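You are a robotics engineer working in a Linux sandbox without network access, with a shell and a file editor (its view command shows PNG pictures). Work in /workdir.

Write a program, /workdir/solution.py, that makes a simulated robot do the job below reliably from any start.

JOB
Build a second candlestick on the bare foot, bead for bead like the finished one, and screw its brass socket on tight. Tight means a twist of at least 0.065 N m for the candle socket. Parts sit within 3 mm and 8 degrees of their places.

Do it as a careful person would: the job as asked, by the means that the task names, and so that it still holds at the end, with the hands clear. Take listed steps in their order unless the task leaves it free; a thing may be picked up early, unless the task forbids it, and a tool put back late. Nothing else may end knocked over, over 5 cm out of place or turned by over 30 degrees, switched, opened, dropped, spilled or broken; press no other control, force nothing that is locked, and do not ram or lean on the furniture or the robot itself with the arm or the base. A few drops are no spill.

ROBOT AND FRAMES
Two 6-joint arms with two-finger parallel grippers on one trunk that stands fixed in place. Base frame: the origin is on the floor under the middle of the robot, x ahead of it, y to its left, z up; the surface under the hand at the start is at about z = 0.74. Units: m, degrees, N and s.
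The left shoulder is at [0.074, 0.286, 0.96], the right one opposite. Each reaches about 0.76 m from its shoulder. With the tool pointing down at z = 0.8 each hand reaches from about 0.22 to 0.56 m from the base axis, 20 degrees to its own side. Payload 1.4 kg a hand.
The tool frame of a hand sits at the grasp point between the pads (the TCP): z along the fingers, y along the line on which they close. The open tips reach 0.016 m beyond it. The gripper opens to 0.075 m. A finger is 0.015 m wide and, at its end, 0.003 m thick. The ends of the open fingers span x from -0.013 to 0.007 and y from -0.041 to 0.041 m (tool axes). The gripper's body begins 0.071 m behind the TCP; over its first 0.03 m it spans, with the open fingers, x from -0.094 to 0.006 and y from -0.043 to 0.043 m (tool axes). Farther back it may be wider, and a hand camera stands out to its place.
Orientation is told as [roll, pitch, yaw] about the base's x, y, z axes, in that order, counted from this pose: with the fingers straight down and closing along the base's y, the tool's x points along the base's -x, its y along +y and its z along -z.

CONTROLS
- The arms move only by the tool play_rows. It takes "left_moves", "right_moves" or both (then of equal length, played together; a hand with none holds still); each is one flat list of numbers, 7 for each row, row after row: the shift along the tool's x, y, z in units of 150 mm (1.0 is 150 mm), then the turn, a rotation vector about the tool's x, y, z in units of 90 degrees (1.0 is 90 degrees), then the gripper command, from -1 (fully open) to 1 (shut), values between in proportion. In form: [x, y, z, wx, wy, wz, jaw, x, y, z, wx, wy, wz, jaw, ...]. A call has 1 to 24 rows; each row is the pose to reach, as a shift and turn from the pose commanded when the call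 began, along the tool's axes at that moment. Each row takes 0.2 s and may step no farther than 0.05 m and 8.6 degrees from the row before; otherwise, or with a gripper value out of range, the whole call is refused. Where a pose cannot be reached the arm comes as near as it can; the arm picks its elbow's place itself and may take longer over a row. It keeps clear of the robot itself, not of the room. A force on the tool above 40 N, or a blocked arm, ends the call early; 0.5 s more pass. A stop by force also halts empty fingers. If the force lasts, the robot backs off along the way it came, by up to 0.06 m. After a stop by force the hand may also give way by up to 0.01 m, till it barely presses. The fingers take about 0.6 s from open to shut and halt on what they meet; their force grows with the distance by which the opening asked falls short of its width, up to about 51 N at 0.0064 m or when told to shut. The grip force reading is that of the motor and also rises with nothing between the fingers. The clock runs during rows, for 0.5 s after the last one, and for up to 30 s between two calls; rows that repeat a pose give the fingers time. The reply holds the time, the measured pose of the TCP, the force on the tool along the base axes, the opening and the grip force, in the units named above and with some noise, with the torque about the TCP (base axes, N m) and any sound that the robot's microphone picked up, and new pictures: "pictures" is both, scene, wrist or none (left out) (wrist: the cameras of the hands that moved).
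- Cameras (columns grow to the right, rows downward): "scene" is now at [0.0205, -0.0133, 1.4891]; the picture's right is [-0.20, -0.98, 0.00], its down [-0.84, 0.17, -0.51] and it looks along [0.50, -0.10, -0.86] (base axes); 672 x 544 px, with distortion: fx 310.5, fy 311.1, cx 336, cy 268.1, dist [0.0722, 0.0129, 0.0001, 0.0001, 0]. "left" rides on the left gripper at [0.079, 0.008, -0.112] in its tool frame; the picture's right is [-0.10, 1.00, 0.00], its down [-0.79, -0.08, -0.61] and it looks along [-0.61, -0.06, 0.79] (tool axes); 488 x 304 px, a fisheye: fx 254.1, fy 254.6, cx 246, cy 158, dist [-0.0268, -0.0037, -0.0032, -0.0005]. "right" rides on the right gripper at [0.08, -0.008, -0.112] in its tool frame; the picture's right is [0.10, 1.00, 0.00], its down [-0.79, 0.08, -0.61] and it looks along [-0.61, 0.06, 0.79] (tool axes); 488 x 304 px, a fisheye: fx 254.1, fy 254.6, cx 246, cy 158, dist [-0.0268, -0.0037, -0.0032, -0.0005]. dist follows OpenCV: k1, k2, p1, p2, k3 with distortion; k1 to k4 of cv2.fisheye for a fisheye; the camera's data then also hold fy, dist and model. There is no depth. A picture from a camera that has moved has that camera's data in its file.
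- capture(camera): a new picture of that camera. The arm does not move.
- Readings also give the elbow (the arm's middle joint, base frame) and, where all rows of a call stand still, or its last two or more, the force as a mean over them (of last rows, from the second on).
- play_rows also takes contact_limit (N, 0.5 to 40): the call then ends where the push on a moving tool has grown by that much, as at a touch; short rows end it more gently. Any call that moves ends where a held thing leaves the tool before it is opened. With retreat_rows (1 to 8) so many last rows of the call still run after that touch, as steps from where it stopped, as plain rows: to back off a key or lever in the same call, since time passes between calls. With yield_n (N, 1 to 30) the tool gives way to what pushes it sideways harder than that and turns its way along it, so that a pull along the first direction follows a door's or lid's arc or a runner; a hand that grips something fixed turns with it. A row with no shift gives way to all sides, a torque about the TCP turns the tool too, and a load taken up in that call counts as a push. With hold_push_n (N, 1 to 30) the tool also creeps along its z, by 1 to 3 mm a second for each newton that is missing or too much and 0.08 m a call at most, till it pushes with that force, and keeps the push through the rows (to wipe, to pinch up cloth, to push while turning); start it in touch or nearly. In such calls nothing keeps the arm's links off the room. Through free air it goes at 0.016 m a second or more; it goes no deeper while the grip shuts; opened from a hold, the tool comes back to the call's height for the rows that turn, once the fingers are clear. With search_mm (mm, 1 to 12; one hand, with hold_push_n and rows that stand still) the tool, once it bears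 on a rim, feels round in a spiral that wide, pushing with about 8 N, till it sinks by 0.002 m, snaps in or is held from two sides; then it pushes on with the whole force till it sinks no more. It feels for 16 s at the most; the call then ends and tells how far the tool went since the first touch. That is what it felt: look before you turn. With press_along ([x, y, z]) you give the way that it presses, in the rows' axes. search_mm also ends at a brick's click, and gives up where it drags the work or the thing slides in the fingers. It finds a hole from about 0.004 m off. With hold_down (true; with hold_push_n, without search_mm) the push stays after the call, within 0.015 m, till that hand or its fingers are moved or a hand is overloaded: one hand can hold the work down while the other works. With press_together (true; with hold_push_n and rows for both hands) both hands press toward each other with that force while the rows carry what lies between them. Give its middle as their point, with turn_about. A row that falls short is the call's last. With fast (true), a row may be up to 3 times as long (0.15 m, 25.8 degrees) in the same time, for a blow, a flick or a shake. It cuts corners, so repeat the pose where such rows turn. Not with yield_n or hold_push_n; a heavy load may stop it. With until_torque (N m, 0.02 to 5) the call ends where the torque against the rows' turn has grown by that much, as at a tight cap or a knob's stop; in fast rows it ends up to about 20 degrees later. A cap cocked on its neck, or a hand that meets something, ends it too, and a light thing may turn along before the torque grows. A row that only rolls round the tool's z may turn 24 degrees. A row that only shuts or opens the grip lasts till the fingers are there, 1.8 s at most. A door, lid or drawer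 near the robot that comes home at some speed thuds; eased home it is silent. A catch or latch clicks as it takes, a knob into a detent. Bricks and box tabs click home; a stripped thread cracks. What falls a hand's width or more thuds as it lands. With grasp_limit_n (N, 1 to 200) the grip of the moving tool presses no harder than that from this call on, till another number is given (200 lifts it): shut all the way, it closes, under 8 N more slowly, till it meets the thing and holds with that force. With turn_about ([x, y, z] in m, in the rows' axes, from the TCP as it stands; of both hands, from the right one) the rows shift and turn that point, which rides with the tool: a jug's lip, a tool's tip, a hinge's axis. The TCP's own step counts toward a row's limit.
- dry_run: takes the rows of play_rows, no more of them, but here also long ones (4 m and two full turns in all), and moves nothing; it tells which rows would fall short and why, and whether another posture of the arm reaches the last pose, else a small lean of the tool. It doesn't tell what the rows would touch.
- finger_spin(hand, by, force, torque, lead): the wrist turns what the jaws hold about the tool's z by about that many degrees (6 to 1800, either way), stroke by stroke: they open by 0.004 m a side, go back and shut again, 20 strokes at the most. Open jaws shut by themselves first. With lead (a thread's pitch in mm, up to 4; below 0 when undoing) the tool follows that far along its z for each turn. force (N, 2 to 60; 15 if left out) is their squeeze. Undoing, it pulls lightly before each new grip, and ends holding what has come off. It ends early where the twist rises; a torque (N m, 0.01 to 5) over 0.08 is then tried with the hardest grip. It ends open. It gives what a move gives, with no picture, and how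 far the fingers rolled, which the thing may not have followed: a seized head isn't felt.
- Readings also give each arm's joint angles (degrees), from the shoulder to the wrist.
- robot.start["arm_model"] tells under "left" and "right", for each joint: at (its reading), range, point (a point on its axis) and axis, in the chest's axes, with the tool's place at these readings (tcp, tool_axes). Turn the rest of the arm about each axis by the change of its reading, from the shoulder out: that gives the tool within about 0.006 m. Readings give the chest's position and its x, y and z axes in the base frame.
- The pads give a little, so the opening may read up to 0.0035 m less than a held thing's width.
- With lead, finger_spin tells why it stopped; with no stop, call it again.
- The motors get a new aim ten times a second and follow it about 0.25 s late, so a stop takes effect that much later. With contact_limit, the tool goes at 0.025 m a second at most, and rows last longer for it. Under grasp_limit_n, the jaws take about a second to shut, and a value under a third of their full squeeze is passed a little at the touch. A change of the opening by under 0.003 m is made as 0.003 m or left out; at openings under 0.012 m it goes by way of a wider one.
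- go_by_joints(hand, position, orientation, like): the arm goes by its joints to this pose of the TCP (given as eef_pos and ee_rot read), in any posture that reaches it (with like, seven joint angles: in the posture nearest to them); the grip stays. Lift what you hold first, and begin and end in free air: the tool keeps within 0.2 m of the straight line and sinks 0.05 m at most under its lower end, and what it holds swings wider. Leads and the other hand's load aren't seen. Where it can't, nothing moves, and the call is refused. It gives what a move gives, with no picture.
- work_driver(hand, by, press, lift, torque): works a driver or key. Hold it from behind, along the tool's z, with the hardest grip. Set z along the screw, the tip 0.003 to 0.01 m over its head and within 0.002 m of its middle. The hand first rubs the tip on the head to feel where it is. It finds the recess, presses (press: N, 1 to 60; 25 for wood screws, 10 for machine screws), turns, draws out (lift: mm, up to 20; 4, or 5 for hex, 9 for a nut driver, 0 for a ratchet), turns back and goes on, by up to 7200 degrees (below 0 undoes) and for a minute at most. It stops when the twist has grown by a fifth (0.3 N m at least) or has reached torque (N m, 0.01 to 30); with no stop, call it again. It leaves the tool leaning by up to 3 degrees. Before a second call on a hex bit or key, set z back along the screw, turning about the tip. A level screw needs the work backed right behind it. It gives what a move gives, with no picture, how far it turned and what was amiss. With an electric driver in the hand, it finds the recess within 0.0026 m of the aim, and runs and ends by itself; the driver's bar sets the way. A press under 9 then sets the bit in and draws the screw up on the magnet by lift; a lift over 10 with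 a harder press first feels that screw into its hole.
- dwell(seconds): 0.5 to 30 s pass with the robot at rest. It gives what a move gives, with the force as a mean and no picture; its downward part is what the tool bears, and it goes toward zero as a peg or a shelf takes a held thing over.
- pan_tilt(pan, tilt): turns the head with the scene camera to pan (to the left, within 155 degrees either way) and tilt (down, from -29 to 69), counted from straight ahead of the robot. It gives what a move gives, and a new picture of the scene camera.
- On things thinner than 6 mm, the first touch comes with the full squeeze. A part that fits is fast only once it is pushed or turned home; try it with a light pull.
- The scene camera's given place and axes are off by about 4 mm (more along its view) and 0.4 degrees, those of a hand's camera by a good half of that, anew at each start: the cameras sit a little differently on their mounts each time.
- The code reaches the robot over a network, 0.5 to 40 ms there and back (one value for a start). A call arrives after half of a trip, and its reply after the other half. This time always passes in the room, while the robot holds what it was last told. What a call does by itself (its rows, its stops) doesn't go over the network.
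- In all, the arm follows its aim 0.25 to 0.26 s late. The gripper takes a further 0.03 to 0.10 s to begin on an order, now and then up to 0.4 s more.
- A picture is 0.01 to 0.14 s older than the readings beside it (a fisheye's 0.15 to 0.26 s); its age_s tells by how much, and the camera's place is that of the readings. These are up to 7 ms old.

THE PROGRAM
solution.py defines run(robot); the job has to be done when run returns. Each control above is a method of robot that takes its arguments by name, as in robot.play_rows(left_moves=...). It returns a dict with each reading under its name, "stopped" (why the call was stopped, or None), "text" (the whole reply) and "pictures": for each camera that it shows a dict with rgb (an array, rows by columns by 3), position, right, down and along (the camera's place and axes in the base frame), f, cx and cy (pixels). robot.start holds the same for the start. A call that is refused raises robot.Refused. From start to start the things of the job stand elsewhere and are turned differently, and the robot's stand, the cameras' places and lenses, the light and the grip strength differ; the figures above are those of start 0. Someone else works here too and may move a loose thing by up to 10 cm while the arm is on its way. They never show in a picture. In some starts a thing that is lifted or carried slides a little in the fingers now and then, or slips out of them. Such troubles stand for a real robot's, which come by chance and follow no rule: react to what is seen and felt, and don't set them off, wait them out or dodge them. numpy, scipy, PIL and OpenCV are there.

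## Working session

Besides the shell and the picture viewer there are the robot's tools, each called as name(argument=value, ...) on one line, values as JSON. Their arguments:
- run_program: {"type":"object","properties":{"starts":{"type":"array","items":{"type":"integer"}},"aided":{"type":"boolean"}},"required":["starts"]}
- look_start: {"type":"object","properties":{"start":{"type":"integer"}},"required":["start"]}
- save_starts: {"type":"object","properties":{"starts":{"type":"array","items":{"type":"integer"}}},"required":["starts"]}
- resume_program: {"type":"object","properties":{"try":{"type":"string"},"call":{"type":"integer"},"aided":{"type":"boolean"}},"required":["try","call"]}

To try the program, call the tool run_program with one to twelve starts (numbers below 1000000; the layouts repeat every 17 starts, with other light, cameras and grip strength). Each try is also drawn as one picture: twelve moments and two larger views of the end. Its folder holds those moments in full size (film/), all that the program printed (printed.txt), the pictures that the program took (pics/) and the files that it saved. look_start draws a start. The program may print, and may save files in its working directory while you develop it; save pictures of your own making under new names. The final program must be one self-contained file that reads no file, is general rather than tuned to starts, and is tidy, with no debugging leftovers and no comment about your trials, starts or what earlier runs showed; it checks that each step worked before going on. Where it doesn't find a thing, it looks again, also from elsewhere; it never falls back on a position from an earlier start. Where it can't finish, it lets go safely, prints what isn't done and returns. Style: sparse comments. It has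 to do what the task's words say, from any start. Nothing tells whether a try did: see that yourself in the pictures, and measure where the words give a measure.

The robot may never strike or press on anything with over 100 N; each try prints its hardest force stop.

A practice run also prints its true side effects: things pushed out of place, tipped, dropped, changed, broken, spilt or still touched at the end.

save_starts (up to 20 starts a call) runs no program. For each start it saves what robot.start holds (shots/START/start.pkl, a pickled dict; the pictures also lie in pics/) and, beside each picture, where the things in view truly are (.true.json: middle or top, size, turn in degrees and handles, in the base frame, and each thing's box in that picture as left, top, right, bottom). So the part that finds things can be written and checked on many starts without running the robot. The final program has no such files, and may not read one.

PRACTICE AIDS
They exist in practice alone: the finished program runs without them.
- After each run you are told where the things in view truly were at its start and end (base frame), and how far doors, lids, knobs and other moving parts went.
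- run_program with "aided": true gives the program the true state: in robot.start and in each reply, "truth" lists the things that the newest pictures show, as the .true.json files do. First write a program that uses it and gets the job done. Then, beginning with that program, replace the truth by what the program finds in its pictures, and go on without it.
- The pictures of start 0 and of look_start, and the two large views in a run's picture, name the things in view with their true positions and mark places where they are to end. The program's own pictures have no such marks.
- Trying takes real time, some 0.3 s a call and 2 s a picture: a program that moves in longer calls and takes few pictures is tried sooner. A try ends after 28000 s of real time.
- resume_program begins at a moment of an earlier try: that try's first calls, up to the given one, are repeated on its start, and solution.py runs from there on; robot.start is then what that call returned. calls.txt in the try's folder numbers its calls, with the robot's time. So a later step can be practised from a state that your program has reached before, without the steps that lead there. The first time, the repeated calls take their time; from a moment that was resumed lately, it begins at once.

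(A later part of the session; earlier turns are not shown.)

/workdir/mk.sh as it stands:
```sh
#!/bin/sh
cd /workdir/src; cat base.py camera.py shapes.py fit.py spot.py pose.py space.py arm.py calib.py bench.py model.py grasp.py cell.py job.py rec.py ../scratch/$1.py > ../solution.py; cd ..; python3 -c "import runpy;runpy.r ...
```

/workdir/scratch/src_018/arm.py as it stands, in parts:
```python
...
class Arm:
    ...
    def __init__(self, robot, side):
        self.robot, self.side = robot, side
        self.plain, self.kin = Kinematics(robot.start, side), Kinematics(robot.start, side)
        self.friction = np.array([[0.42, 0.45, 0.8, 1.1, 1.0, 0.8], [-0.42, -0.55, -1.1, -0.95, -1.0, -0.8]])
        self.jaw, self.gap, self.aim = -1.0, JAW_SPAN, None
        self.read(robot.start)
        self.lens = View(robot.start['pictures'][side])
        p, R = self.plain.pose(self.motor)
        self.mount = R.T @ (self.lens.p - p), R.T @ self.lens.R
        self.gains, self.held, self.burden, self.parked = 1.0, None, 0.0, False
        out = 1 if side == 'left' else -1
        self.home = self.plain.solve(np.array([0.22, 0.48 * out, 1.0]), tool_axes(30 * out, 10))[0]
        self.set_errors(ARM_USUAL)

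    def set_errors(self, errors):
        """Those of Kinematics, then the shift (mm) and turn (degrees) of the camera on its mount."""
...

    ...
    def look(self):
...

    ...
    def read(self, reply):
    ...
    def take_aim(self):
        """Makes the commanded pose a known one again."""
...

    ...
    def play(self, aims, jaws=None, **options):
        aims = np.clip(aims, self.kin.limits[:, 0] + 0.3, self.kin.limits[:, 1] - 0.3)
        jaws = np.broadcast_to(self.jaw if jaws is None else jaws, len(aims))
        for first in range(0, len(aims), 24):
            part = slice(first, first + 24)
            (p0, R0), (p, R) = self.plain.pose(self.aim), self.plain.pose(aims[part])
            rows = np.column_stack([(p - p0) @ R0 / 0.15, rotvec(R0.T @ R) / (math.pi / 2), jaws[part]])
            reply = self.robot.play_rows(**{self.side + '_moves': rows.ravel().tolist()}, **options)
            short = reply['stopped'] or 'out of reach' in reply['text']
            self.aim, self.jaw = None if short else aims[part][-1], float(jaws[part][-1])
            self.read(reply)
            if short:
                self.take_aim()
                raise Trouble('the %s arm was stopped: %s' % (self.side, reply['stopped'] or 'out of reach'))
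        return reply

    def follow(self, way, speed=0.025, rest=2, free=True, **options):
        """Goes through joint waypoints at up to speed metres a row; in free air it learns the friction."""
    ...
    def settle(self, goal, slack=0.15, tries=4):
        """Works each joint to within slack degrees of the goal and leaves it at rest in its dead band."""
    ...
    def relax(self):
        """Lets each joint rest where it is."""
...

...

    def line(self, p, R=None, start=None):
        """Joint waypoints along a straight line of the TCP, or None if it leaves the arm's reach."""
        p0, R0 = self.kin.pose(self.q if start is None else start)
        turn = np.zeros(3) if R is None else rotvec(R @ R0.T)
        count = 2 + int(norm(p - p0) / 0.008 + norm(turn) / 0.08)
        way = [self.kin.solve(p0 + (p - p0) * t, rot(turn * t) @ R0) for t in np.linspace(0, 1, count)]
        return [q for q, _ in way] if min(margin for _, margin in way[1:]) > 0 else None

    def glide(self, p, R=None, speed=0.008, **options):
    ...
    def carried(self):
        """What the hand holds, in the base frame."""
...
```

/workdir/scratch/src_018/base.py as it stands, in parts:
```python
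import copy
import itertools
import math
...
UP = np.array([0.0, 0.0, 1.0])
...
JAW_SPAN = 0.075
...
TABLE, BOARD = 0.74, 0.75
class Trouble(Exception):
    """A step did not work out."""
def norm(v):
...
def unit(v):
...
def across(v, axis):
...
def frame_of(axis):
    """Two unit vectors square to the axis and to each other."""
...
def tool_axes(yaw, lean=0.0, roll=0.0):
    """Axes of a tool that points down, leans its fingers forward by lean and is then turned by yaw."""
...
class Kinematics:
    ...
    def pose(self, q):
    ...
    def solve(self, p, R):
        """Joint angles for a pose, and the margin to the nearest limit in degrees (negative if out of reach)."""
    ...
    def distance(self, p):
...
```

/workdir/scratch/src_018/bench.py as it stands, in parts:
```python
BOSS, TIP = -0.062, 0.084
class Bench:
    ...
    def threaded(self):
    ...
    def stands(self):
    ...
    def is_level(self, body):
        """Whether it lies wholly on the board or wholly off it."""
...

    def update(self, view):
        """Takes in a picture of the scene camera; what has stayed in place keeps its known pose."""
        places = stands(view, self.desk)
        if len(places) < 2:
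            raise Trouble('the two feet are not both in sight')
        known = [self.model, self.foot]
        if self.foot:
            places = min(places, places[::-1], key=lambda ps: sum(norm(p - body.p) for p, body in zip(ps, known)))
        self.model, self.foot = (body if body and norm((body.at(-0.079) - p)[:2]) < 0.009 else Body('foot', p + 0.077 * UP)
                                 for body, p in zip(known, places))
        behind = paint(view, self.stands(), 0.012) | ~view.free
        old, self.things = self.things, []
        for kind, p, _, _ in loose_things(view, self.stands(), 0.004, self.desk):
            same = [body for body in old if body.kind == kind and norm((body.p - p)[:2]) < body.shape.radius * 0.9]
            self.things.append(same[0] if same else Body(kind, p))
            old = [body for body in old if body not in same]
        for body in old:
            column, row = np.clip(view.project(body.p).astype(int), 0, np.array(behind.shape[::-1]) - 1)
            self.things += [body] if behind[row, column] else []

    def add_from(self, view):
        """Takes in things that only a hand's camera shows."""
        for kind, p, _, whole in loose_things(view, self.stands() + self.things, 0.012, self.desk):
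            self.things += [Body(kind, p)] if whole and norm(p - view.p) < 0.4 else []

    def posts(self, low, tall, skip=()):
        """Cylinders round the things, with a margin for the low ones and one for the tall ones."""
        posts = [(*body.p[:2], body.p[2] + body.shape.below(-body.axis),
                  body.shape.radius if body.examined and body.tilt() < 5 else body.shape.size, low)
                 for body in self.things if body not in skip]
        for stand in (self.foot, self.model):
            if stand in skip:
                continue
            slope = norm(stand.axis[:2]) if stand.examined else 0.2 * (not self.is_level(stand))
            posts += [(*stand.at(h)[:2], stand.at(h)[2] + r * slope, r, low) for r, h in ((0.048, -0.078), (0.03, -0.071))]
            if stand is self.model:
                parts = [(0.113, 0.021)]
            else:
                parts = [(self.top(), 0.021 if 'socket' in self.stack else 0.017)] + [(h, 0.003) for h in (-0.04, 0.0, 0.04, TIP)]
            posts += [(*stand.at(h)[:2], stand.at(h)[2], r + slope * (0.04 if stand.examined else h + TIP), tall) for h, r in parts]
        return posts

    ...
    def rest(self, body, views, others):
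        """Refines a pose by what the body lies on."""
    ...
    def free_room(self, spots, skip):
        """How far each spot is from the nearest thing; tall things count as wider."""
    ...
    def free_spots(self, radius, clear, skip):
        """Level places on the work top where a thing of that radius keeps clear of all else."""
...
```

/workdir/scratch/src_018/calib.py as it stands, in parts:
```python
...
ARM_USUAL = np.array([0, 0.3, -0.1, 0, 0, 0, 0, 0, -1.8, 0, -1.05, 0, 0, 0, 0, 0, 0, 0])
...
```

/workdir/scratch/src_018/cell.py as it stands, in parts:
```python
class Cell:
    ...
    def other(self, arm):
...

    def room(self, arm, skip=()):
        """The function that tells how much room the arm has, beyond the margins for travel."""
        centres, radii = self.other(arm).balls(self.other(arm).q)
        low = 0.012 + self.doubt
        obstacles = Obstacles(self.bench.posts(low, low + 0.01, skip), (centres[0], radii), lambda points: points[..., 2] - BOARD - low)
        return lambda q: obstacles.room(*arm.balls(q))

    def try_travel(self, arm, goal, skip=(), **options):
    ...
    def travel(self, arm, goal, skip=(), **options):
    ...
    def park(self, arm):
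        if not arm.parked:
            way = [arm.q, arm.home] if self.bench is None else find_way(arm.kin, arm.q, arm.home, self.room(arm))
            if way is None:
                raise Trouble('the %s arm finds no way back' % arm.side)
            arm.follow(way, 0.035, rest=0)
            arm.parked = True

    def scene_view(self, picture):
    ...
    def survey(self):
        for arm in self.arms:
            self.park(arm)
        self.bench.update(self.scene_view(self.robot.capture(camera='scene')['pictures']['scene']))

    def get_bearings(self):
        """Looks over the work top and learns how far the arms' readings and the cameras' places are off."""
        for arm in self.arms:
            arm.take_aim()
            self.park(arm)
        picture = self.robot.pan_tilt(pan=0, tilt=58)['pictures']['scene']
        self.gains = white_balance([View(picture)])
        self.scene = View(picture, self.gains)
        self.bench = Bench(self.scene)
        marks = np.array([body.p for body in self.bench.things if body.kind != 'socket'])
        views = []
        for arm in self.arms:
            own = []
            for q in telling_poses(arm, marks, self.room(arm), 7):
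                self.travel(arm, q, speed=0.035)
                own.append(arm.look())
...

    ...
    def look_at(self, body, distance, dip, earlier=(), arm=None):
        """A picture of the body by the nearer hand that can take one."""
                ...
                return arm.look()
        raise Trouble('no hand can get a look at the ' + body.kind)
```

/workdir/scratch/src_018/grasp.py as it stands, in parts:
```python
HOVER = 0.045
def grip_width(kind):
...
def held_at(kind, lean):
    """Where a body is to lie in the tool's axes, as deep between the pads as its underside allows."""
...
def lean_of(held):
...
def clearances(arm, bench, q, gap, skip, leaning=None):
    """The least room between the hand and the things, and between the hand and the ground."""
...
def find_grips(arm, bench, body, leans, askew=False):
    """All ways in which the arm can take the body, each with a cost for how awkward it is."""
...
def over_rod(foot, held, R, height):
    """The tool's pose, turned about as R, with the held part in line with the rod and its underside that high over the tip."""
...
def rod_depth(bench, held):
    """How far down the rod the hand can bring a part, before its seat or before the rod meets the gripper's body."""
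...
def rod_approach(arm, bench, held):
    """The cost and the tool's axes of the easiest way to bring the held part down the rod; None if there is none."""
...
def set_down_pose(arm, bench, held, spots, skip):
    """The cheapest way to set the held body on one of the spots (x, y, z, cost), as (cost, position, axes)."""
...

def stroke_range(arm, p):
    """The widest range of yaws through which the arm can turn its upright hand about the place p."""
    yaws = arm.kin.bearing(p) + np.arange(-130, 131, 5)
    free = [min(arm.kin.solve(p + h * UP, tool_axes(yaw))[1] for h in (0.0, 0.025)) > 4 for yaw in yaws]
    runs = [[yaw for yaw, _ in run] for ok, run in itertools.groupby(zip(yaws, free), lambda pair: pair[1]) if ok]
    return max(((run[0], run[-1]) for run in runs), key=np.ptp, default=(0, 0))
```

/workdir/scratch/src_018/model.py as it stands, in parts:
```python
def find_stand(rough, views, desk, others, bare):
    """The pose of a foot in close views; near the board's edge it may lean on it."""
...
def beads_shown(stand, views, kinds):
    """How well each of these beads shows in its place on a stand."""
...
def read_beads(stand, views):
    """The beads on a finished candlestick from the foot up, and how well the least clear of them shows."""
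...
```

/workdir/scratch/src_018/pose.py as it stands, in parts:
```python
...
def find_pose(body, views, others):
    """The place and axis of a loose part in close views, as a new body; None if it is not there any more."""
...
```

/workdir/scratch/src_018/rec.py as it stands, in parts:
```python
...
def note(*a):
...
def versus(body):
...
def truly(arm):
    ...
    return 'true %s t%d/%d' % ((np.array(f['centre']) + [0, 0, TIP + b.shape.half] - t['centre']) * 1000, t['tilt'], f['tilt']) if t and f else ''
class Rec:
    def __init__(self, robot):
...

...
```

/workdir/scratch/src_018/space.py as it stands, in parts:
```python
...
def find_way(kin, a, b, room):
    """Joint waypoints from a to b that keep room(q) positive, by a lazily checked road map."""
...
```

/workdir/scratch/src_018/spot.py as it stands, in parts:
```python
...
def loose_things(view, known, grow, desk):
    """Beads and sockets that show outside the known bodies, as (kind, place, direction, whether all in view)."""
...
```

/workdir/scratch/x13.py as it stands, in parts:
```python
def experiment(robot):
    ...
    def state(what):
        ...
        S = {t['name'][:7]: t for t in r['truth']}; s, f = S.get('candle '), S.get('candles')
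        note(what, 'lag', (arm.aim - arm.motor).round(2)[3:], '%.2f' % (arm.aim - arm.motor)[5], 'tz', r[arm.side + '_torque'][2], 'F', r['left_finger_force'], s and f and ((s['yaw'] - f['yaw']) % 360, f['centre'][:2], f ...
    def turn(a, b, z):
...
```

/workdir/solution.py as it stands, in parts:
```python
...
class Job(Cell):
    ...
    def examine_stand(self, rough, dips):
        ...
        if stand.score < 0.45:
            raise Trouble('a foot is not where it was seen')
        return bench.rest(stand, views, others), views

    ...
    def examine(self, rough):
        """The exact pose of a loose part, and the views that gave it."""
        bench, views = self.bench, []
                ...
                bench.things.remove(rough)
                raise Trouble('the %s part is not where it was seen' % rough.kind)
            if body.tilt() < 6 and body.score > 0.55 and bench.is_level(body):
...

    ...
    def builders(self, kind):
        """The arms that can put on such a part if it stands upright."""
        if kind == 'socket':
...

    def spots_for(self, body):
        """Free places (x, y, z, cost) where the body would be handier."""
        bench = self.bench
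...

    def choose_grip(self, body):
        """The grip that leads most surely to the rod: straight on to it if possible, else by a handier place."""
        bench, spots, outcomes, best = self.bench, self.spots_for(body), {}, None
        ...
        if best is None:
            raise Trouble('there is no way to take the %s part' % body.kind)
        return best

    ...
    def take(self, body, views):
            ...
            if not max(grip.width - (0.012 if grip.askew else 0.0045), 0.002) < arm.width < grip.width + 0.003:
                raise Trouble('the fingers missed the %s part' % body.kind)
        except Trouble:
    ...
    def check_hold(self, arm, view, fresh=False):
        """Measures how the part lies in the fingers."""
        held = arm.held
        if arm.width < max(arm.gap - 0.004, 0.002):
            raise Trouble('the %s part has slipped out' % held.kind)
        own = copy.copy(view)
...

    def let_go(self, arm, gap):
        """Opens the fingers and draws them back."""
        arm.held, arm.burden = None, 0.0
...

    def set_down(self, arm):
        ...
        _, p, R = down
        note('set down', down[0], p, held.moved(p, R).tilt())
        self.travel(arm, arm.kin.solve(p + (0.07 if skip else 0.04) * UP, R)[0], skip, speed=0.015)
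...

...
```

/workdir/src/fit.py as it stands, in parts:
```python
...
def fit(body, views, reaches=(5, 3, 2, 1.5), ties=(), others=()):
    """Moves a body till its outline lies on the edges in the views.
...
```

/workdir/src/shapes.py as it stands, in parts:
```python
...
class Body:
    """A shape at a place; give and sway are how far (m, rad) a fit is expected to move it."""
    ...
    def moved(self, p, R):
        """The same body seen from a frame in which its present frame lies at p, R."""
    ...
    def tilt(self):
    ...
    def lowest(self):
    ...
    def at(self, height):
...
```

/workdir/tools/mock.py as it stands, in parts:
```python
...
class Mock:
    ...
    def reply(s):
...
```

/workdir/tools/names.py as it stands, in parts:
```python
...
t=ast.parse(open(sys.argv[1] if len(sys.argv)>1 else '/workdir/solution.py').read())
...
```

View /workdir/runs/018_start0/pics/256_scene.png

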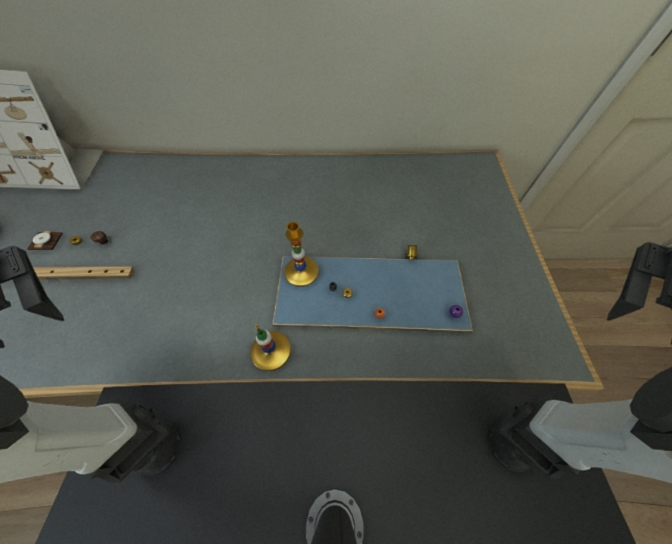

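```bash
cd /workdir && cp -r src scratch/src_022 && python3 - <<'EOF'
import re
def sub(path, old, new, count=1):
    s = open(path).read()
    assert s.count(old) >= 1, (path, old)
    open(path, 'w').write(s.replace(old, new, count))

sub('src/arm.py', """        self.gains, self.held, self.burden, self.parked = 1.0, None, 0.0, False
        out = 1 if side == 'left' else -1
        self.home = self.plain.solve(np.array([0.22, 0.48 * out, 1.0]), tool_axes(30 * out, 10))[0]
""", """        self.gains, self.parked = 1.0, False
        self.held, self.source, self.burden = None, None, 0.0
        out = 1 if side == 'left' else -1
        self.home = self.plain.solve(np.array([0.22, 0.48 * out, 1.0]), tool_axes(30 * out, 10))[0]
        self.aside = self.plain.solve(np.array([0.31, 0.34 * out, 0.98]), tool_axes(0, 10))[0]
""")
sub('src/arm.py', """            if short:
                self.take_aim()
""", """            if short:
                if 'left the tool' in str(reply['stopped']):
                    self.forget_load()
                self.take_aim()
""")
sub('src/arm.py', """    def line(self, p, R=None, start=None):""", """    def forget_load(self):
        self.held, self.burden = None, 0.0

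    def release(self, gap):
        self.forget_load()
        self.relax()
        self.grip(gap, 4)

    def line(self, p, R=None, start=None):""")
sub('src/cell.py', """            way = [arm.q, arm.home] if self.bench is None else find_way(arm.kin, arm.q, arm.home, self.room(arm))
""", """            goal = arm.aside if arm.held else arm.home
            way = [arm.q, goal] if self.bench is None else find_way(arm.kin, arm.q, goal, self.room(arm))
""")
sub('src/cell.py', """        self.bench.update(self.scene_view(self.robot.capture(camera='scene')['pictures']['scene']))
""", """        view = self.scene_view(self.robot.capture(camera='scene')['pictures']['scene'])
        self.bench.update(view, self.loads())
""")
sub('src/cell.py', """    def room(self, arm, skip=()):""", """    def loads(self):
        return [arm.carried() for arm in self.arms if arm.held]

    def room(self, arm, skip=()):""")
sub('src/cell.py', """            arm.take_aim()
            self.park(arm)
""", """            arm.set_errors(ARM_USUAL)
            arm.take_aim()
            self.park(arm)
""")
sub('src/cell.py', """        raise Trouble('no hand can get a look at the ' + body.kind)""", """        raise Trouble('no hand can get a look at the ' + body.kind)

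    def search(self, kind):
        \"\"\"Looks with the hands' cameras behind the candlesticks and then all over the work top for a loose part.\"\"\"
        bench = self.bench
        places = [stand.p + 0.09 * unit(across(stand.p - self.scene.p, UP)) for stand in (bench.model, bench.foot)]
        places += [(x, y) for y in (0.3, 0.0, -0.3) for x in (0.28, 0.5)]
        for place in places:
            if any(body.kind == kind for body in bench.things):
                break
            with contextlib.suppress(Trouble):
                bench.add_from(self.look_at(Body(kind, [*place[:2], BOARD]), 0.25, 55))
            note('searched', np.array(place), [body.kind for body in bench.things])
        parts = [body for body in bench.things if body.kind == kind]
        if not parts:
            raise Trouble('the %s part is not to be seen' % kind)
        return parts""")
sub('src/base.py', "import copy\n", "import contextlib\nimport copy\n")
sub('src/bench.py', "    def update(self, view):", "    def update(self, view, loads=()):")
sub('src/bench.py', "in loose_things(view, self.stands(), 0.004, self.desk):\n            same", "in loose_things(view, [*self.stands(), *loads], 0.004, self.desk):\n            same")
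sub('src/bench.py', """    def add_from(self, view):""", """    def add_from(self, view, loads=()):""")
sub('src/bench.py', "loose_things(view, self.stands() + self.things, 0.012, self.desk)", "loose_things(view, [*self.stands(), *self.things, *loads], 0.012, self.desk)")
EOF
cat > src/handle.py <<'EOF'


FOOT_MASS = 0.5
LEANS = range(-90, 91, 10)


class Handling(Cell):
    """Examining, taking and setting down the parts."""

    tries = 0

    def examine_stand(self, rough, dips):
        bench, views = self.bench, []
        for dip in dips:
            views.append(self.look_at(rough, 0.22, dip, views, views[-1].arm if views else None))
        others = bench.things + (bench.threaded() if rough is bench.foot else [])
        stand = find_stand(rough, views, bench.desk, others, rough is bench.foot)
        note('stand', stand.p, stand.tilt(), stand.score, versus(stand))
        if stand.score < 0.45:
            raise Trouble('a foot is not where it was seen')
        return bench.rest(stand, views, others), views

    def examine(self, rough):
        """The exact pose of a loose part, and the views that gave it."""
        bench, views = self.bench, []
        for dip in (42, 60):
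            views.append(self.look_at(rough, 0.165, dip, views, views[-1].arm if views else None))
            body = find_pose(rough, views, bench.others(rough))
            if body is None:
                bench.things.remove(rough)
                raise Trouble('the %s part is not where it was seen' % rough.kind)
            if body.tilt() < 6 and body.score > 0.55 and bench.is_level(body):
                break
        bench.things[bench.things.index(rough)] = body
        bench.rest(body, views, bench.others(body))
        bench.add_from(views[-1])
        note('examined', body.kind, len(views), body.p, body.tilt(), body.score, versus(body))
        return body, views

    def screwing_arms(self):
        return [arm for arm in self.arms if np.ptp(stroke_range(arm, self.bench.foot)) >= 85]

    def builders(self, kind):
        """The arms that can put on such a part if it stands upright."""
        if kind == 'socket':
            return self.screwing_arms()
        return [arm for arm in self.arms if any(rod_approach(arm, self.bench, held_at(kind, lean)) for lean in (0, 20))]

    def can_put_on(self, arm, held):
        if held.kind == 'foot' or abs(held.axis[1]) > 0.15:
            return None
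        if held.kind == 'socket' and (abs(lean_of(held)) > 6 or arm not in self.screwing_arms()):
            return None
        return rod_approach(arm, self.bench, held)

    def spots_for(self, body):
        """Free places (x, y, z, cost) where the body would be handier."""
        bench = self.bench
        spots = bench.free_spots(body.shape.radius, 0.02, [body])
        far = np.array([arm.kin.distance(spots) for arm in self.arms])
        if body.kind == 'foot':
            cost = 40 * np.maximum(far.min(0) - 0.37, 0) + 20 * np.maximum(0.27 - far.min(0), 0)
            cost += 15 * np.maximum(far.max(0) - 0.46, 0) + 100 * (far.min(0) > 0.395)
        else:
            reach = far[[self.arms.index(arm) for arm in self.builders(body.kind) or self.arms]]
            cost = (30 * np.maximum(np.abs(reach - 0.36) - 0.05, 0) + 100 * (reach > 0.455)).min(0)
            cost += 30 * np.maximum(0.29 - spots[:, 0], 0)
        cost += 2 * norm((spots - body.p)[:, :2]) + 40 * np.maximum(0.05 - bench.free_room(spots, [body]) + body.shape.radius, 0)
        return np.column_stack([spots, cost])[np.argsort(cost)[:120]]

    def choose_grip(self, body):
        """The grip that leads most surely to the rod: straight on to it if possible, else by a handier place."""
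        bench, spots, outcomes, best = self.bench, self.spots_for(body), {}, None
        grips = [grip for arm in self.arms for grip in find_grips(arm, bench, body, (20, 30, 40, 45) if body.kind == 'foot' else LEANS)]
        if body.kind in ('blue', 'purple', 'orange', 'green', 'black') and body.tilt() > 30:
            grips += [grip for arm in self.arms for grip in find_grips(arm, bench, body, range(-30, 46, 15), True)]
        for grip in sorted(grips, key=lambda grip: grip.cost + 8 * grip.askew):
            key = grip.arm, grip.lean, grip.askew
            if best and grip.cost + 8 * grip.askew > best.total:
                break
            if key not in outcomes:
                direct = not grip.askew and self.can_put_on(grip.arm, grip.held)
                if direct:
                    outcomes[key] = direct[0] + abs(grip.lean) / 30
                else:
                    down = set_down_pose(grip.arm, bench, grip.held, spots, [body])
                    outcomes[key] = down[0] + 4 + 4 * grip.askew if down else np.inf
            grip.total = grip.cost + outcomes[key] + self.rng.uniform(0, 0.1 + 0.5 * max(self.tries - 3, 0))
            best = grip if grip.total < (best.total if best else 100) else best
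        if best is None:
            raise Trouble('there is no way to take the %s part' % body.kind)
        return best

    def hover(self, grip, body, views):
        """Brings the open hand before the body and sees that it is still there, with room for the fingers."""
        bench, arm = self.bench, grip.arm
        self.park(self.other(arm))
        arm.grip(grip.gap)
        self.travel(arm, arm.kin.solve(*grip.pose(body, HOVER))[0], [body] if body.kind == 'foot' else [])
        view = arm.look()
        others = bench.things + bench.threaded() if body.kind == 'foot' else bench.others(body)
        seen = fit(Body(body.kind, body.p, body.axis, 0.002, 0.02), [view], (4, 2.5, 1.5), others=others)
        note('hover', (seen.p - body.p) * 1000, seen.score)
        if seen.score < 0.25 or norm(across(seen.p - body.p, unit(body.p - view.p))) > 0.004:
            raise Trouble('the %s part is not where it was seen' % body.kind)
        bench.rest(body, views + [view], others)
        bench.add_from(view)
        if clearances(arm, bench, [arm.kin.solve(*grip.pose(body))[0]], grip.gap, [body])[0] < -0.003:
            raise Trouble('something lies in the way of the fingers')

    def close_on(self, grip, body):
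        arm, (p, R) = grip.arm, grip.pose(body)
        try:
            goal = arm.glide(p, R)
            if norm(arm.kin.pose(arm.q)[0] - p) > 0.0015:
                arm.settle(goal, 0.2, 2)
            note('at grip', (arm.kin.pose(arm.q)[0] - p) @ R * 1000)
            arm.grip(0.0, 7, grasp_limit_n=50 if body.kind == 'foot' else 18)
            note('closed', arm.width, grip.width, arm.reply[arm.side + '_finger_force'])
            if not max(grip.width - (0.012 if grip.askew else 0.0045), 0.002) < arm.width < grip.width + 0.003:
                raise Trouble('the fingers missed the %s part' % body.kind)
        except Trouble:
            self.let_go(arm, grip.gap)
            raise
        p, R = arm.source = arm.kin.pose(arm.q)
        arm.held, arm.gap = grip.held, arm.width
        arm.held.p = R.T @ (body.p - p) * [1, 0, 1]

    def take(self, body, views):
        """Picks the body up and gives the arm that holds it."""
        grip = self.choose_grip(body)
        arm = grip.arm
        note('grip', body.kind, arm.side, grip.lean, grip.askew, grip.gap, grip.cost, grip.total)
        try:
            self.hover(grip, body, views)
            self.close_on(grip, body)
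        finally:
            body.examined = False
        if body.kind == 'foot':
            arm.burden = FOOT_MASS
        else:
            self.bench.things.remove(body)
        p, R = arm.source
        height = 0.06 if body.kind == 'foot' else 0.04
        lifts = [p + height * UP - back * across(R[:, 2], UP) for back in (0, 0.03, 0.06)] + [p - HOVER * R[:, 2]]
        arm.glide(next((top for top in lifts if arm.line(top)), lifts[-1]), speed=0.01)
        self.check_hold(arm, arm.look(), True)
        return arm

    def check_hold(self, arm, view, fresh=False):
        """Measures how the part lies in the fingers."""
        held = arm.held
        if arm.width < max(min(arm.gap - 0.004, 0.015), 0.002):
            arm.forget_load()
            raise Trouble('the %s part has slipped out' % held.kind)
        own = copy.copy(view)
        own.p, own.R = arm.eye, arm.eye_axes
        own.dull = held.shape.colour == 'brass'
        middle, level = np.array([0.0, 1.0, 0.0]), unit(np.cross([0, 1, 0], arm.kin.pose(arm.q)[1][2]))
        trials = [fit(Body(held.kind, held.p, held.axis, 0.001, 0.03), [own], (3, 2, 1.5), [(middle, 0.0, 0.0004)]),
                  fit(Body(held.kind, held.p, held.axis, 0.005, 0.1), [own], (10, 7, 4, 2.5, 1.5),
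                      [(middle, 0.0, 0.0004), (level, level @ held.p, 0.0012)])]
        if trials[1].score > trials[0].score + 0.15:
            arm.held = trials[1]
        elif fresh or norm(across(trials[0].p - held.p, unit(held.p - own.p))) > 0.0004:
            arm.held = trials[0]
        note('held', arm.held.p * 1000, lean_of(arm.held), arm.held.axis[1], [round(t.score, 2) for t in trials], arm.width, versus(arm.carried()))

    def let_go(self, arm, gap):
        """Opens the fingers and draws them back."""
        arm.release(gap)
        p, R = arm.kin.pose(arm.q)
        backs = [p - back * R[:, 2] for back in (HOVER, 0.03, 0.015)] + [p + 0.02 * UP]
        arm.glide(next((back for back in backs if arm.line(back)), p), speed=0.012)

    def set_down(self, arm):
        """Sets the held part on a handy free spot, or else back where it was taken."""
        bench, held = self.bench, arm.held
        skip = [bench.foot] if held.kind == 'foot' else []
        down = set_down_pose(arm, bench, held, self.spots_for(bench.foot if skip else arm.carried()), skip)
        for p, R in ([down[1:]] if down else []) + [arm.source]:
            if self.try_travel(arm, arm.kin.solve(p + (0.06 if skip else 0.04) * UP, R)[0], skip, speed=0.015):
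                break
        else:
            raise Trouble('there is no way to set the %s part down' % held.kind)
        note('set down', down and down[0], p, held.moved(p, R).tilt())
        view = arm.look()
        self.check_hold(arm, view)
        bench.add_from(view, self.loads())
        before, now = held.moved(p, R), arm.held.moved(p, R)
        if p is not arm.source[0] and bench.free_room(now.at(-now.shape.half)[None], skip)[0] < now.shape.radius:
            raise Trouble('the spot for the %s part is not free' % held.kind)
        try:
            arm.glide(p + (before.lowest() - now.lowest() - (0.002 if skip else 0.0)) * UP, R, 0.006)
            note('down', (arm.kin.pose(arm.q)[0] - p) * 1000, versus(arm.carried()))
        finally:
            if skip:
                bench.foot = now
            else:
                bench.things.append(now)
            self.let_go(arm, grip_width(held.kind) + (0.03 if skip else 0.016))
EOF
cat > src/job.py <<'EOF'


# shifts (m, along the tool's x and y) with which to try a part on the rod's tip
FEELERS = np.array([(0, 0, 0), (0, 0, 0), (2, 0, 0), (-2, 0, 0), (0, 2, 0), (0, -2, 0), (3.5, 0, 0), (-3.5, 0, 0)]) / 1000
# the twist (N m) beyond that of free turning at which the socket is left; it is tight from 0.065 on
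FIRM_TWIST = 0.17
SCREWING_GRIP = Body('socket', [-0.003, 0, 0.013], [0, 0, -1])


class Job(Handling):
    """The steps of building the candlestick."""

    def __init__(self, robot):
        super().__init__(robot)
        self.wanted, self.twists = None, [0.07] * 3
        self.unchecked = self.tight = self.done = False

    def read_model(self):
        bench = self.bench
        bench.model, views = self.examine_stand(bench.model, (20, 30))
        kinds, clearness = read_beads(bench.model, views)
        note('model', kinds, clearness)
        if clearness < 0.45:
            raise Trouble('the beads of the finished candlestick are not clear to see')
        self.wanted = kinds + ['socket']

    def foot_is_ready(self):
        return self.bench.foot.examined and self.bench.foot.tilt() < 2 and self.screwing_arms()

    def ready_foot(self):
        """Examines the bare foot and moves it if it leans or stands where no hand can screw on it."""
        self.bench.foot, views = self.examine_stand(self.bench.foot, (30, 50))
        if not self.foot_is_ready():
            self.set_down(self.take(self.bench.foot, views))

    def sight_foot(self, view):
        bench, foot = self.bench, self.bench.foot
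        seen = fit(Body('foot', foot.p, foot.axis, 0.0015, 0.001), [view], (5, 3, 2, 1.5), [(UP, foot.p[2], 0.0002)],
                   bench.things + bench.threaded() + self.loads())
        note('rod', (seen.p - foot.p) * 1000, seen.score, versus(seen))
        if seen.score < 0.4:
            foot.examined = False
            raise Trouble('the foot is not where it was seen')
        foot.p = seen.p

    def sight_rod(self, arm):
        """Measures the part in the hand and the rod in one picture; gives the way from the part's bore to the rod's tip."""
        view = arm.look()
        self.check_hold(arm, view)
        self.sight_foot(view)
        return self.bench.foot.at(TIP) - arm.carried().at(-arm.held.shape.half)

    def nudge(self, arm, shift):
        """Shifts the held part sideways by the wrist alone, whose joints make the finest steps."""
        mouth = arm.kin.pose(arm.q)[1] @ arm.held.at(-arm.held.shape.half)
        jacobian = arm.kin.jacobian(arm.q)
        slopes = (jacobian[:3] + np.cross(jacobian[3:].T, mouth).T)[:2, 3:]
        step = np.linalg.solve(slopes.T @ slopes + np.eye(3) * 0.0003 ** 2, slopes.T @ shift[:2])
        goal = arm.q + np.concatenate([np.zeros(3), step])
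        arm.settle(goal, np.array([9, 9, 9, 0.12, 0.15, 0.3]), 3)

    def dip(self, arm, feeler):
        """Lines the part up over the tip and lowers it by the shoulder alone; tells whether the rod went in."""
        for _ in range(4):
            miss = self.sight_rod(arm) + feeler
            note('miss', miss * 1000, truly(arm))
            if norm(miss[:2]) < 0.001:
                break
            self.nudge(arm, miss)
        above, self.unchecked = arm.q, True
        arm.follow([above, above + [0, (miss[2] - 0.011) / arm.kin.jacobian(above)[2, 1], 0, 0, 0, 0]], 0.003, free=False)
        miss = self.sight_rod(arm)
        note('dipped', miss * 1000, truly(arm))
        entered = miss[2] > (0.002 if arm.held.kind == 'socket' else 0.005) and norm(miss[:2]) < 0.004
        if not entered:
            arm.follow([arm.q, above], 0.003, free=False)
        return entered

    def find_rod(self, arm, R):
        """Brings the held part's bore on to the rod's tip."""
        foot, held = self.bench.foot, arm.held
        height = next((height for height in (0.055, 0.042) if arm.kin.solve(*over_rod(foot, held, R, height))[1] > 2), 0.03)
        self.travel(arm, arm.kin.solve(*over_rod(foot, held, R, height))[0], speed=0.02)
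        self.sight_rod(arm)
        try:
            for feeler in FEELERS:
                arm.glide(*over_rod(foot, arm.held, R, 0.005))
                if self.dip(arm, R @ feeler):
                    return
                if abs(lean_of(arm.held) - lean_of(held)) > 10:
                    break
            raise Trouble('the %s part does not go on the rod' % held.kind)
        except Trouble:
            self.leave_rod(arm, held, R)
            raise

    def leave_rod(self, arm, held, R, gap=0.045):
        """Rises along the rod; fingers that hold nothing open first."""
        if not arm.held:
            arm.release(gap)
        arm.glide(*over_rod(self.bench.foot, held, R, 0.03), speed=0.015)

    def thread(self, arm, R):
        bench = self.bench
        self.find_rod(arm, R)
        held = arm.held
        try:
            arm.glide(*over_rod(bench.foot, held, R, -rod_depth(bench, held)), 0.008, free=False)
            note('lowered', truly(arm))
        finally:
            arm.forget_load()
            self.leave_rod(arm, held, R, grip_width(held.kind) + 0.014)
        arm.grip(JAW_SPAN)

    def turn_hand(self, arm, held, first, last, height):
        """Turns the upright hand about the rod, with the socket's underside that high over the tip."""
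        way = [arm.kin.solve(*over_rod(self.bench.foot, held, tool_axes(yaw), height))[0]
               for yaw in np.linspace(first, last, 2 + int(abs(last - first) / 5))]
        return arm.follow([arm.q] + way[1:], free=False)

    def stroke(self, arm, held, high, low):
        """Turns the socket clockwise under a light push, till the wrist's range ends or the twist has clearly grown."""
        arm.grip(0.0, 7, grasp_limit_n=35)
        if not 0.022 < arm.width < 0.031:
            raise Trouble('the fingers missed the socket')
        arm.burden, yaws = -0.4, np.linspace(high, low, 1 + round((high - low) / 20))
        for first, self.yaw in zip(yaws, yaws[1:]):
            self.twists.append(self.turn_hand(arm, held, first, self.yaw, -0.005)[arm.side + '_torque'][2])
            self.tight = self.twists[-1] - np.median(self.twists) > FIRM_TWIST
            if self.tight:
                break
        note('stroke', np.array(self.twists[1 - len(yaws):]), arm.width, (self.bench.foot.at(TIP) - held.moved(*arm.kin.pose(arm.q)).at(-0.019)) * 1000, screwed())

    def screw_on(self, arm):
        """Sets the socket on the rod, if the hand holds it, and screws it down in strokes."""
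        foot = self.bench.foot
        low, self.yaw = low, high = stroke_range(arm, foot)
        note('range', arm.side, low, high)
        if arm.held:
            self.find_rod(arm, tool_axes(high))
        else:
            arm.grip(0.045)
            self.travel(arm, arm.kin.solve(*over_rod(foot, SCREWING_GRIP, tool_axes(high), 0.03))[0], speed=0.02)
            self.sight_foot(arm.look())
            arm.glide(*over_rod(foot, SCREWING_GRIP, tool_axes(high), -0.004))
        self.unchecked = True
        try:
            for _ in range(int(3300 / (high - low))):
                self.stroke(arm, arm.held or SCREWING_GRIP, high, low)
                if self.tight:
                    return
                arm.release(0.04)
                self.turn_hand(arm, SCREWING_GRIP, low, high, -0.004)
                self.yaw = high
            raise Trouble('the socket does not come tight')
        finally:
            arm.forget_load()
            self.leave_rod(arm, SCREWING_GRIP, tool_axes(self.yaw))

    def check_stack(self):
        """Looks whether the part last brought to the rod is on it, and whether a tight socket is down on the beads."""
        bench, views = self.bench, []
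        kinds = self.wanted[:len(bench.stack) + 1]
        for dip in (22, 32):
            views.append(self.look_at(bench.foot, 0.22, dip, views))
            self.sight_foot(views[-1])
            shown = beads_shown(bench.foot, views[-1:], kinds)
            note('shown', np.array(shown))
            if shown[-1] > 0.35:
                if len(kinds) > len(bench.stack):
                    bench.stack, self.tries = kinds, 0
                break
        self.unchecked = False
        if shown[-1] <= 0.35:
            bench.stack, self.tight = kinds[:-1], False
            raise Trouble('the %s part is not on the rod' % kinds[-1])
        if self.tight:
            gap = socket_gap(bench.foot, bench.threaded()[-1], views)
            note('gap', gap * 1000, screwed())
            self.done = self.tight = gap < 0.003
            if not self.done:
                raise Trouble('the socket is not down on the beads')

    def add_part(self, kind):
        parts = self.search(kind)
        arm = self.take(*self.examine(parts[self.tries // 3 % len(parts)]))
        direct = self.can_put_on(arm, arm.held)
        if not direct:
            self.set_down(arm)
        elif kind == 'socket':
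            self.screw_on(arm)
        else:
            self.thread(arm, direct[1])

    def step(self):
        """Does whatever has to come next, by what the cameras show now."""
        if self.doubt:
            return self.get_bearings()
        bench, loaded = self.bench, [arm for arm in self.arms if arm.held]
        if not loaded or loaded[0].held.kind != 'foot':
            self.survey()
        if loaded:
            self.check_hold(loaded[0], loaded[0].look())
            self.set_down(loaded[0])
        elif self.wanted is None:
            self.read_model()
        elif not self.foot_is_ready():
            self.ready_foot()
        elif self.unchecked:
            self.check_stack()
        else:
            if len(bench.stack) < len(self.wanted):
                self.add_part(self.wanted[len(bench.stack)])
            else:
                self.screw_on(min(self.screwing_arms(), key=lambda arm: arm.kin.distance(bench.foot.p)))
            if self.unchecked:
                self.check_stack()

    def attempt(self, action, *arguments):
        try:
            action(*arguments)
        except Exception as trouble:
            note('TROUBLE', trouble, '' if isinstance(trouble, Trouble) else traceback.format_exc())
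            print('Setback: %s.' % trouble)

    def work(self):
        while not self.done and self.tries < 16:
            self.tries += 1
            self.attempt(self.step)
        for arm in self.arms:
            if arm.held:
                self.attempt(self.set_down, arm)
            self.attempt(self.park, arm)
        if self.done:
            print('The candlestick is built and its socket is tight.')
        elif self.wanted is None:
            print('Not done: the finished candlestick could not be read, so nothing was built.')
        else:
            missing = self.wanted[len(self.bench.stack):]
            print('Not done: the socket is not tight%s.' % (', and still to go on are ' + ', '.join(missing) if missing else ''))


def run(robot):
    Job(robot).work()
EOF
cat >> src/model.py <<'EOF'


def socket_gap(foot, seated, views):
    """How far the socket stands above its seat."""
    ties = [(way, way @ seated.p, 0.0005) for way in frame_of(foot.axis)]
    trials = [fit(Body('socket', seated.at(gap), foot.axis, 0.003, 0.01), views, (4, 2.5, 1.5), ties) for gap in (0, 0.003, 0.006)]
    return (max(trials, key=lambda trial: trial.score).p - seated.p) @ foot.axis
EOF
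python3 - <<'EOF'
def sub(path, old, new, count=1):
    s = open(path).read()
    assert s.count(old) >= 1, (path, old)
    open(path, 'w').write(s.replace(old, new, count))
sub('/workdir/src/grasp.py', '''def stroke_range(arm, p):
    """The widest range of yaws through which the arm can turn its upright hand about the place p."""
    yaws''', '''def stroke_range(arm, foot):
    """The widest range of yaws, up to 200 degrees, through which the arm can turn its upright hand over the rod."""
    p = foot.at(TIP + 0.02)
    yaws''')
sub('/workdir/src/grasp.py', '''for h in (0.0, 0.025)) > 4''', '''for h in (0.0, 0.04)) > 3''')
sub('/workdir/src/grasp.py', '''    return max(((run[0], run[-1]) for run in runs), key=np.ptp, default=(0, 0))''', '''    low, high = max(((run[0], run[-1]) for run in runs), key=np.ptp, default=(0, 0))
    spare = max(high - low - 200, 0) / 2
    return low + spare, high - spare''')
sub('/workdir/src/rec.py', '''class Rec:''', '''def screwed():
    for x in note.robot.log[::-1][:3]:
        S = {t['name'][:7]: t for t in x[2].get('truth') or []}; s, f = S.get('candle '), S.get('candles')
        if s and f: return 'dz %.0f yaw %d t%d foot %s %d' % ((s['centre'][2] - f['centre'][2]) * 1000, (s['yaw'] - f['yaw']) % 360, s['tilt'], f['centre'][:2], f['yaw'])
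    return ''
class Rec:''')
EOF
sed -i 's/cell.py job.py/cell.py handle.py job.py/' mk.sh
cat > scratch/e14.py <<'EOF'


def experiment(robot):
    note.job = Job(robot)
    note.job.work()
EOF
./mk.sh e14; cat tools/names.py; cat scratch/k8.py | head -60
```

```text
# reports global names and self.attributes that are used but never defined
import ast,builtins,sys
t=ast.parse(open(sys.argv[1] if len(sys.argv)>1 else '/workdir/solution.py').read())
import symtable
src=open(sys.argv[1] if len(sys.argv)>1 else '/workdir/solution.py').read()
top=symtable.symtable(src,'s','exec'); G={s.get_name() for s in top.get_symbols() if s.is_assigned() or s.is_imported() or s.is_namespace()}|set(dir(builtins))
def walk(tb):
    for s in tb.get_symbols():
        if s.is_global() and not s.is_parameter() and s.get_name() not in G: print('undefined',s.get_name(),'in',tb.get_name())
    for c in tb.get_children(): walk(c)
walk(top)
defined={n.name for n in ast.walk(t) if isinstance(n,ast.FunctionDef)}|{n.attr for n in ast.walk(t) if isinstance(n,ast.Attribute) and isinstance(n.ctx,ast.Store)}
for n in ast.walk(t):
    if isinstance(n,ast.Attribute) and isinstance(n.value,ast.Name) and n.value.id in('self','arm','bench','job','body','view','thing','held','foot') and n.attr not in defined: print('no attr',n.attr,n.lineno)
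import sys; sys.path.insert(0,'/workdir/tools')
from cached import *
np.set_printoptions(precision=2)
for run in list(CAL):
    L,arms,scene,V,out,D,b=cached(run); s=run[4:]+' '
    b.model=b.rest(find_stand(b.model,out[0],b.desk,b.things,False),out[0]); b.foot=b.rest(find_stand(b.foot,out[1],b.desk,b.things,True),out[1])
    print(run,np.array(beads_shown(b.model,out[0][:1],'blue spacer red white green spacer orange socket'.split())),np.array(beads_shown(b.foot,out[1][:1],'blue spacer red white green spacer orange'.split())))
    t0=time.time()
    for i,views in [(1,None)]+list(out.items()):
        if views is not None and i<2: continue
        if i==1: f=b.foot
        else:
          k,p=D['bodies'][i]; x=min([x for x in b.things if x.kind==k],key=lambda x:norm(x.p-p),default=None)
          f=x and find_pose(x,views,b.others(x))
          if f is None: continue
          b.things[b.things.index(x)]=b.rest(f,views)
        gs=[g for a in arms for g in find_grips(a,b,f,LEANS)]
        g=min(gs,key=lambda g:g.cost+abs(g.lean)/40,default=None)
        s+=' %s/%d:%s'%(f.kind[:3],f.tilt(),g and '%s%d(%.1f)'%(g.arm.side[0],g.lean,g.cost))
    print(s,'%.0fs'%(time.time()-t0))
```

```bash
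cd /workdir && cat > tools/ed.py <<'EOF'
def sub(path, old, new, count=1):
    path = '/workdir/src/' + path
    s = open(path).read()
    assert s.count(old) >= 1, (path, old)
    open(path, 'w').write(s.replace(old, new, count))
EOF
python3 - <<'EOF'
import sys; sys.path.insert(0, '/workdir/tools')
from ed import sub
sub('handle.py', "    tries = 0\n", "    detours = 0\n")
sub('handle.py', "0.1 + 0.5 * max(self.tries - 3, 0))", "0.1 + 0.6 * max(self.detours - 2, 0))")
sub('handle.py', """        if arm.width < max(min(arm.gap - 0.004, 0.015), 0.002):
            arm.forget_load()
            raise Trouble('the %s part has slipped out' % held.kind)
""", """        if arm.width < (0.002 if held.kind == 'foot' else 0.007):
            arm.forget_load()
            raise Trouble('the %s part has slipped out' % held.kind)
        if abs(arm.width - arm.gap) > 0.004:
            arm.gap = arm.width
            raise Trouble('the %s part has turned in the fingers' % held.kind)
""")
sub('handle.py', """        bench, held = self.bench, arm.held
        skip =""", """        bench, held = self.bench, arm.held
        self.detours += 1
        skip =""")
sub('job.py', """        self.wanted, self.twists = None, [0.07] * 3
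""", """        self.wanted, self.built, self.twists = None, 0, [0.07] * 3
""")
sub('job.py', """        above, self.unchecked = arm.q, True
""", """        above, self.bench.stack, self.unchecked = arm.q, self.wanted[:self.built + 1], True
""")
sub('job.py', """            self.leave_rod(arm, held, R)
            raise

    def leave_rod(self, arm, held, R, gap=0.045):
        \"\"\"Rises along the rod; fingers that hold nothing open first.\"\"\"
        if not arm.held:
            arm.release(gap)
        arm.glide(*over_rod(self.bench.foot, held, R, 0.03), speed=0.015)

    def thread(self, arm, R):
        bench = self.bench
        self.find_rod(arm, R)
        held = arm.held
        try:
            arm.glide(*over_rod(bench.foot, held, R, -rod_depth(bench, held)), 0.008, free=False)
            note('lowered', truly(arm))
        finally:
            arm.forget_load()
            self.leave_rod(arm, held, R, grip_width(held.kind) + 0.014)
        arm.grip(JAW_SPAN)
""", """            self.leave_rod(arm, held)
            raise

    def leave_rod(self, arm, held):
        \"\"\"Rises along the rod; fingers that are to hold nothing open first.\"\"\"
        if not arm.held:
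            arm.release(grip_width(held.kind) + 0.014)
        arm.glide(*over_rod(self.bench.foot, held, arm.kin.pose(arm.q)[1], 0.03), speed=0.015)

    def thread(self, arm, R):
        depth = rod_depth(self.bench, arm.held)
        self.find_rod(arm, R)
        held = arm.held
        try:
            arm.glide(*over_rod(self.bench.foot, held, R, -depth), 0.008, free=False)
            note('lowered', truly(arm))
        finally:
            arm.forget_load()
            self.leave_rod(arm, held)
        arm.grip(JAW_SPAN)
""")
sub('job.py', """        for first, self.yaw in zip(yaws, yaws[1:]):
            self.twists.append(self.turn_hand(arm, held, first, self.yaw, -0.005)[arm.side + '_torque'][2])""", """        for first, last in zip(yaws, yaws[1:]):
            self.twists.append(self.turn_hand(arm, held, first, last, -0.005)[arm.side + '_torque'][2])""")
sub('job.py', "        low, self.yaw = low, high = stroke_range(arm, foot)", "        low, high = stroke_range(arm, foot)")
sub('job.py', """                self.yaw = high
""", "")
sub('job.py', "self.leave_rod(arm, SCREWING_GRIP, tool_axes(self.yaw))", "self.leave_rod(arm, SCREWING_GRIP)")
s = open('/workdir/src/job.py').read()
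a, b = s.index("        bench, views = self.bench, []\n        kinds ="), s.index("        if self.tight:\n            gap")
s = s[:a] + """        bench, views = self.bench, []
        for dip in (22, 32):
            views.append(self.look_at(bench.foot, 0.22, dip, views))
            self.sight_foot(views[-1])
            note('shown', np.array(beads_shown(bench.foot, views[-1:], bench.stack)))
            if beads_shown(bench.foot, views[-1:], bench.stack)[-1] > 0.35:
                break
        else:
            self.built, self.unchecked, self.tight = len(bench.stack) - 1, False, False
            raise Trouble('the %s part is not on the rod' % bench.stack.pop())
        self.detours *= self.built == len(bench.stack)
        self.built, self.unchecked = len(bench.stack), False
""" + s[b:]
open('/workdir/src/job.py', 'w').write(s)
sub('job.py', "parts[self.tries // 3 % len(parts)]", "parts[self.detours // 4 % len(parts)]")
sub('job.py', """            print('Setback: %s.' % trouble)

    def work(self):
        while not self.done and self.tries < 16:
            self.tries += 1
            self.attempt(self.step)
""", """            print('Setback: %s.' % trouble)
            self.detours += 1

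    def work(self):
        for _ in range(100):
            if self.done or self.detours > 14:
                break
            self.attempt(self.step)
""")
sub('job.py', "missing = self.wanted[len(self.bench.stack):]", "missing = self.wanted[self.built:]")
EOF
./mk.sh e14
```

```text
(no output)
```

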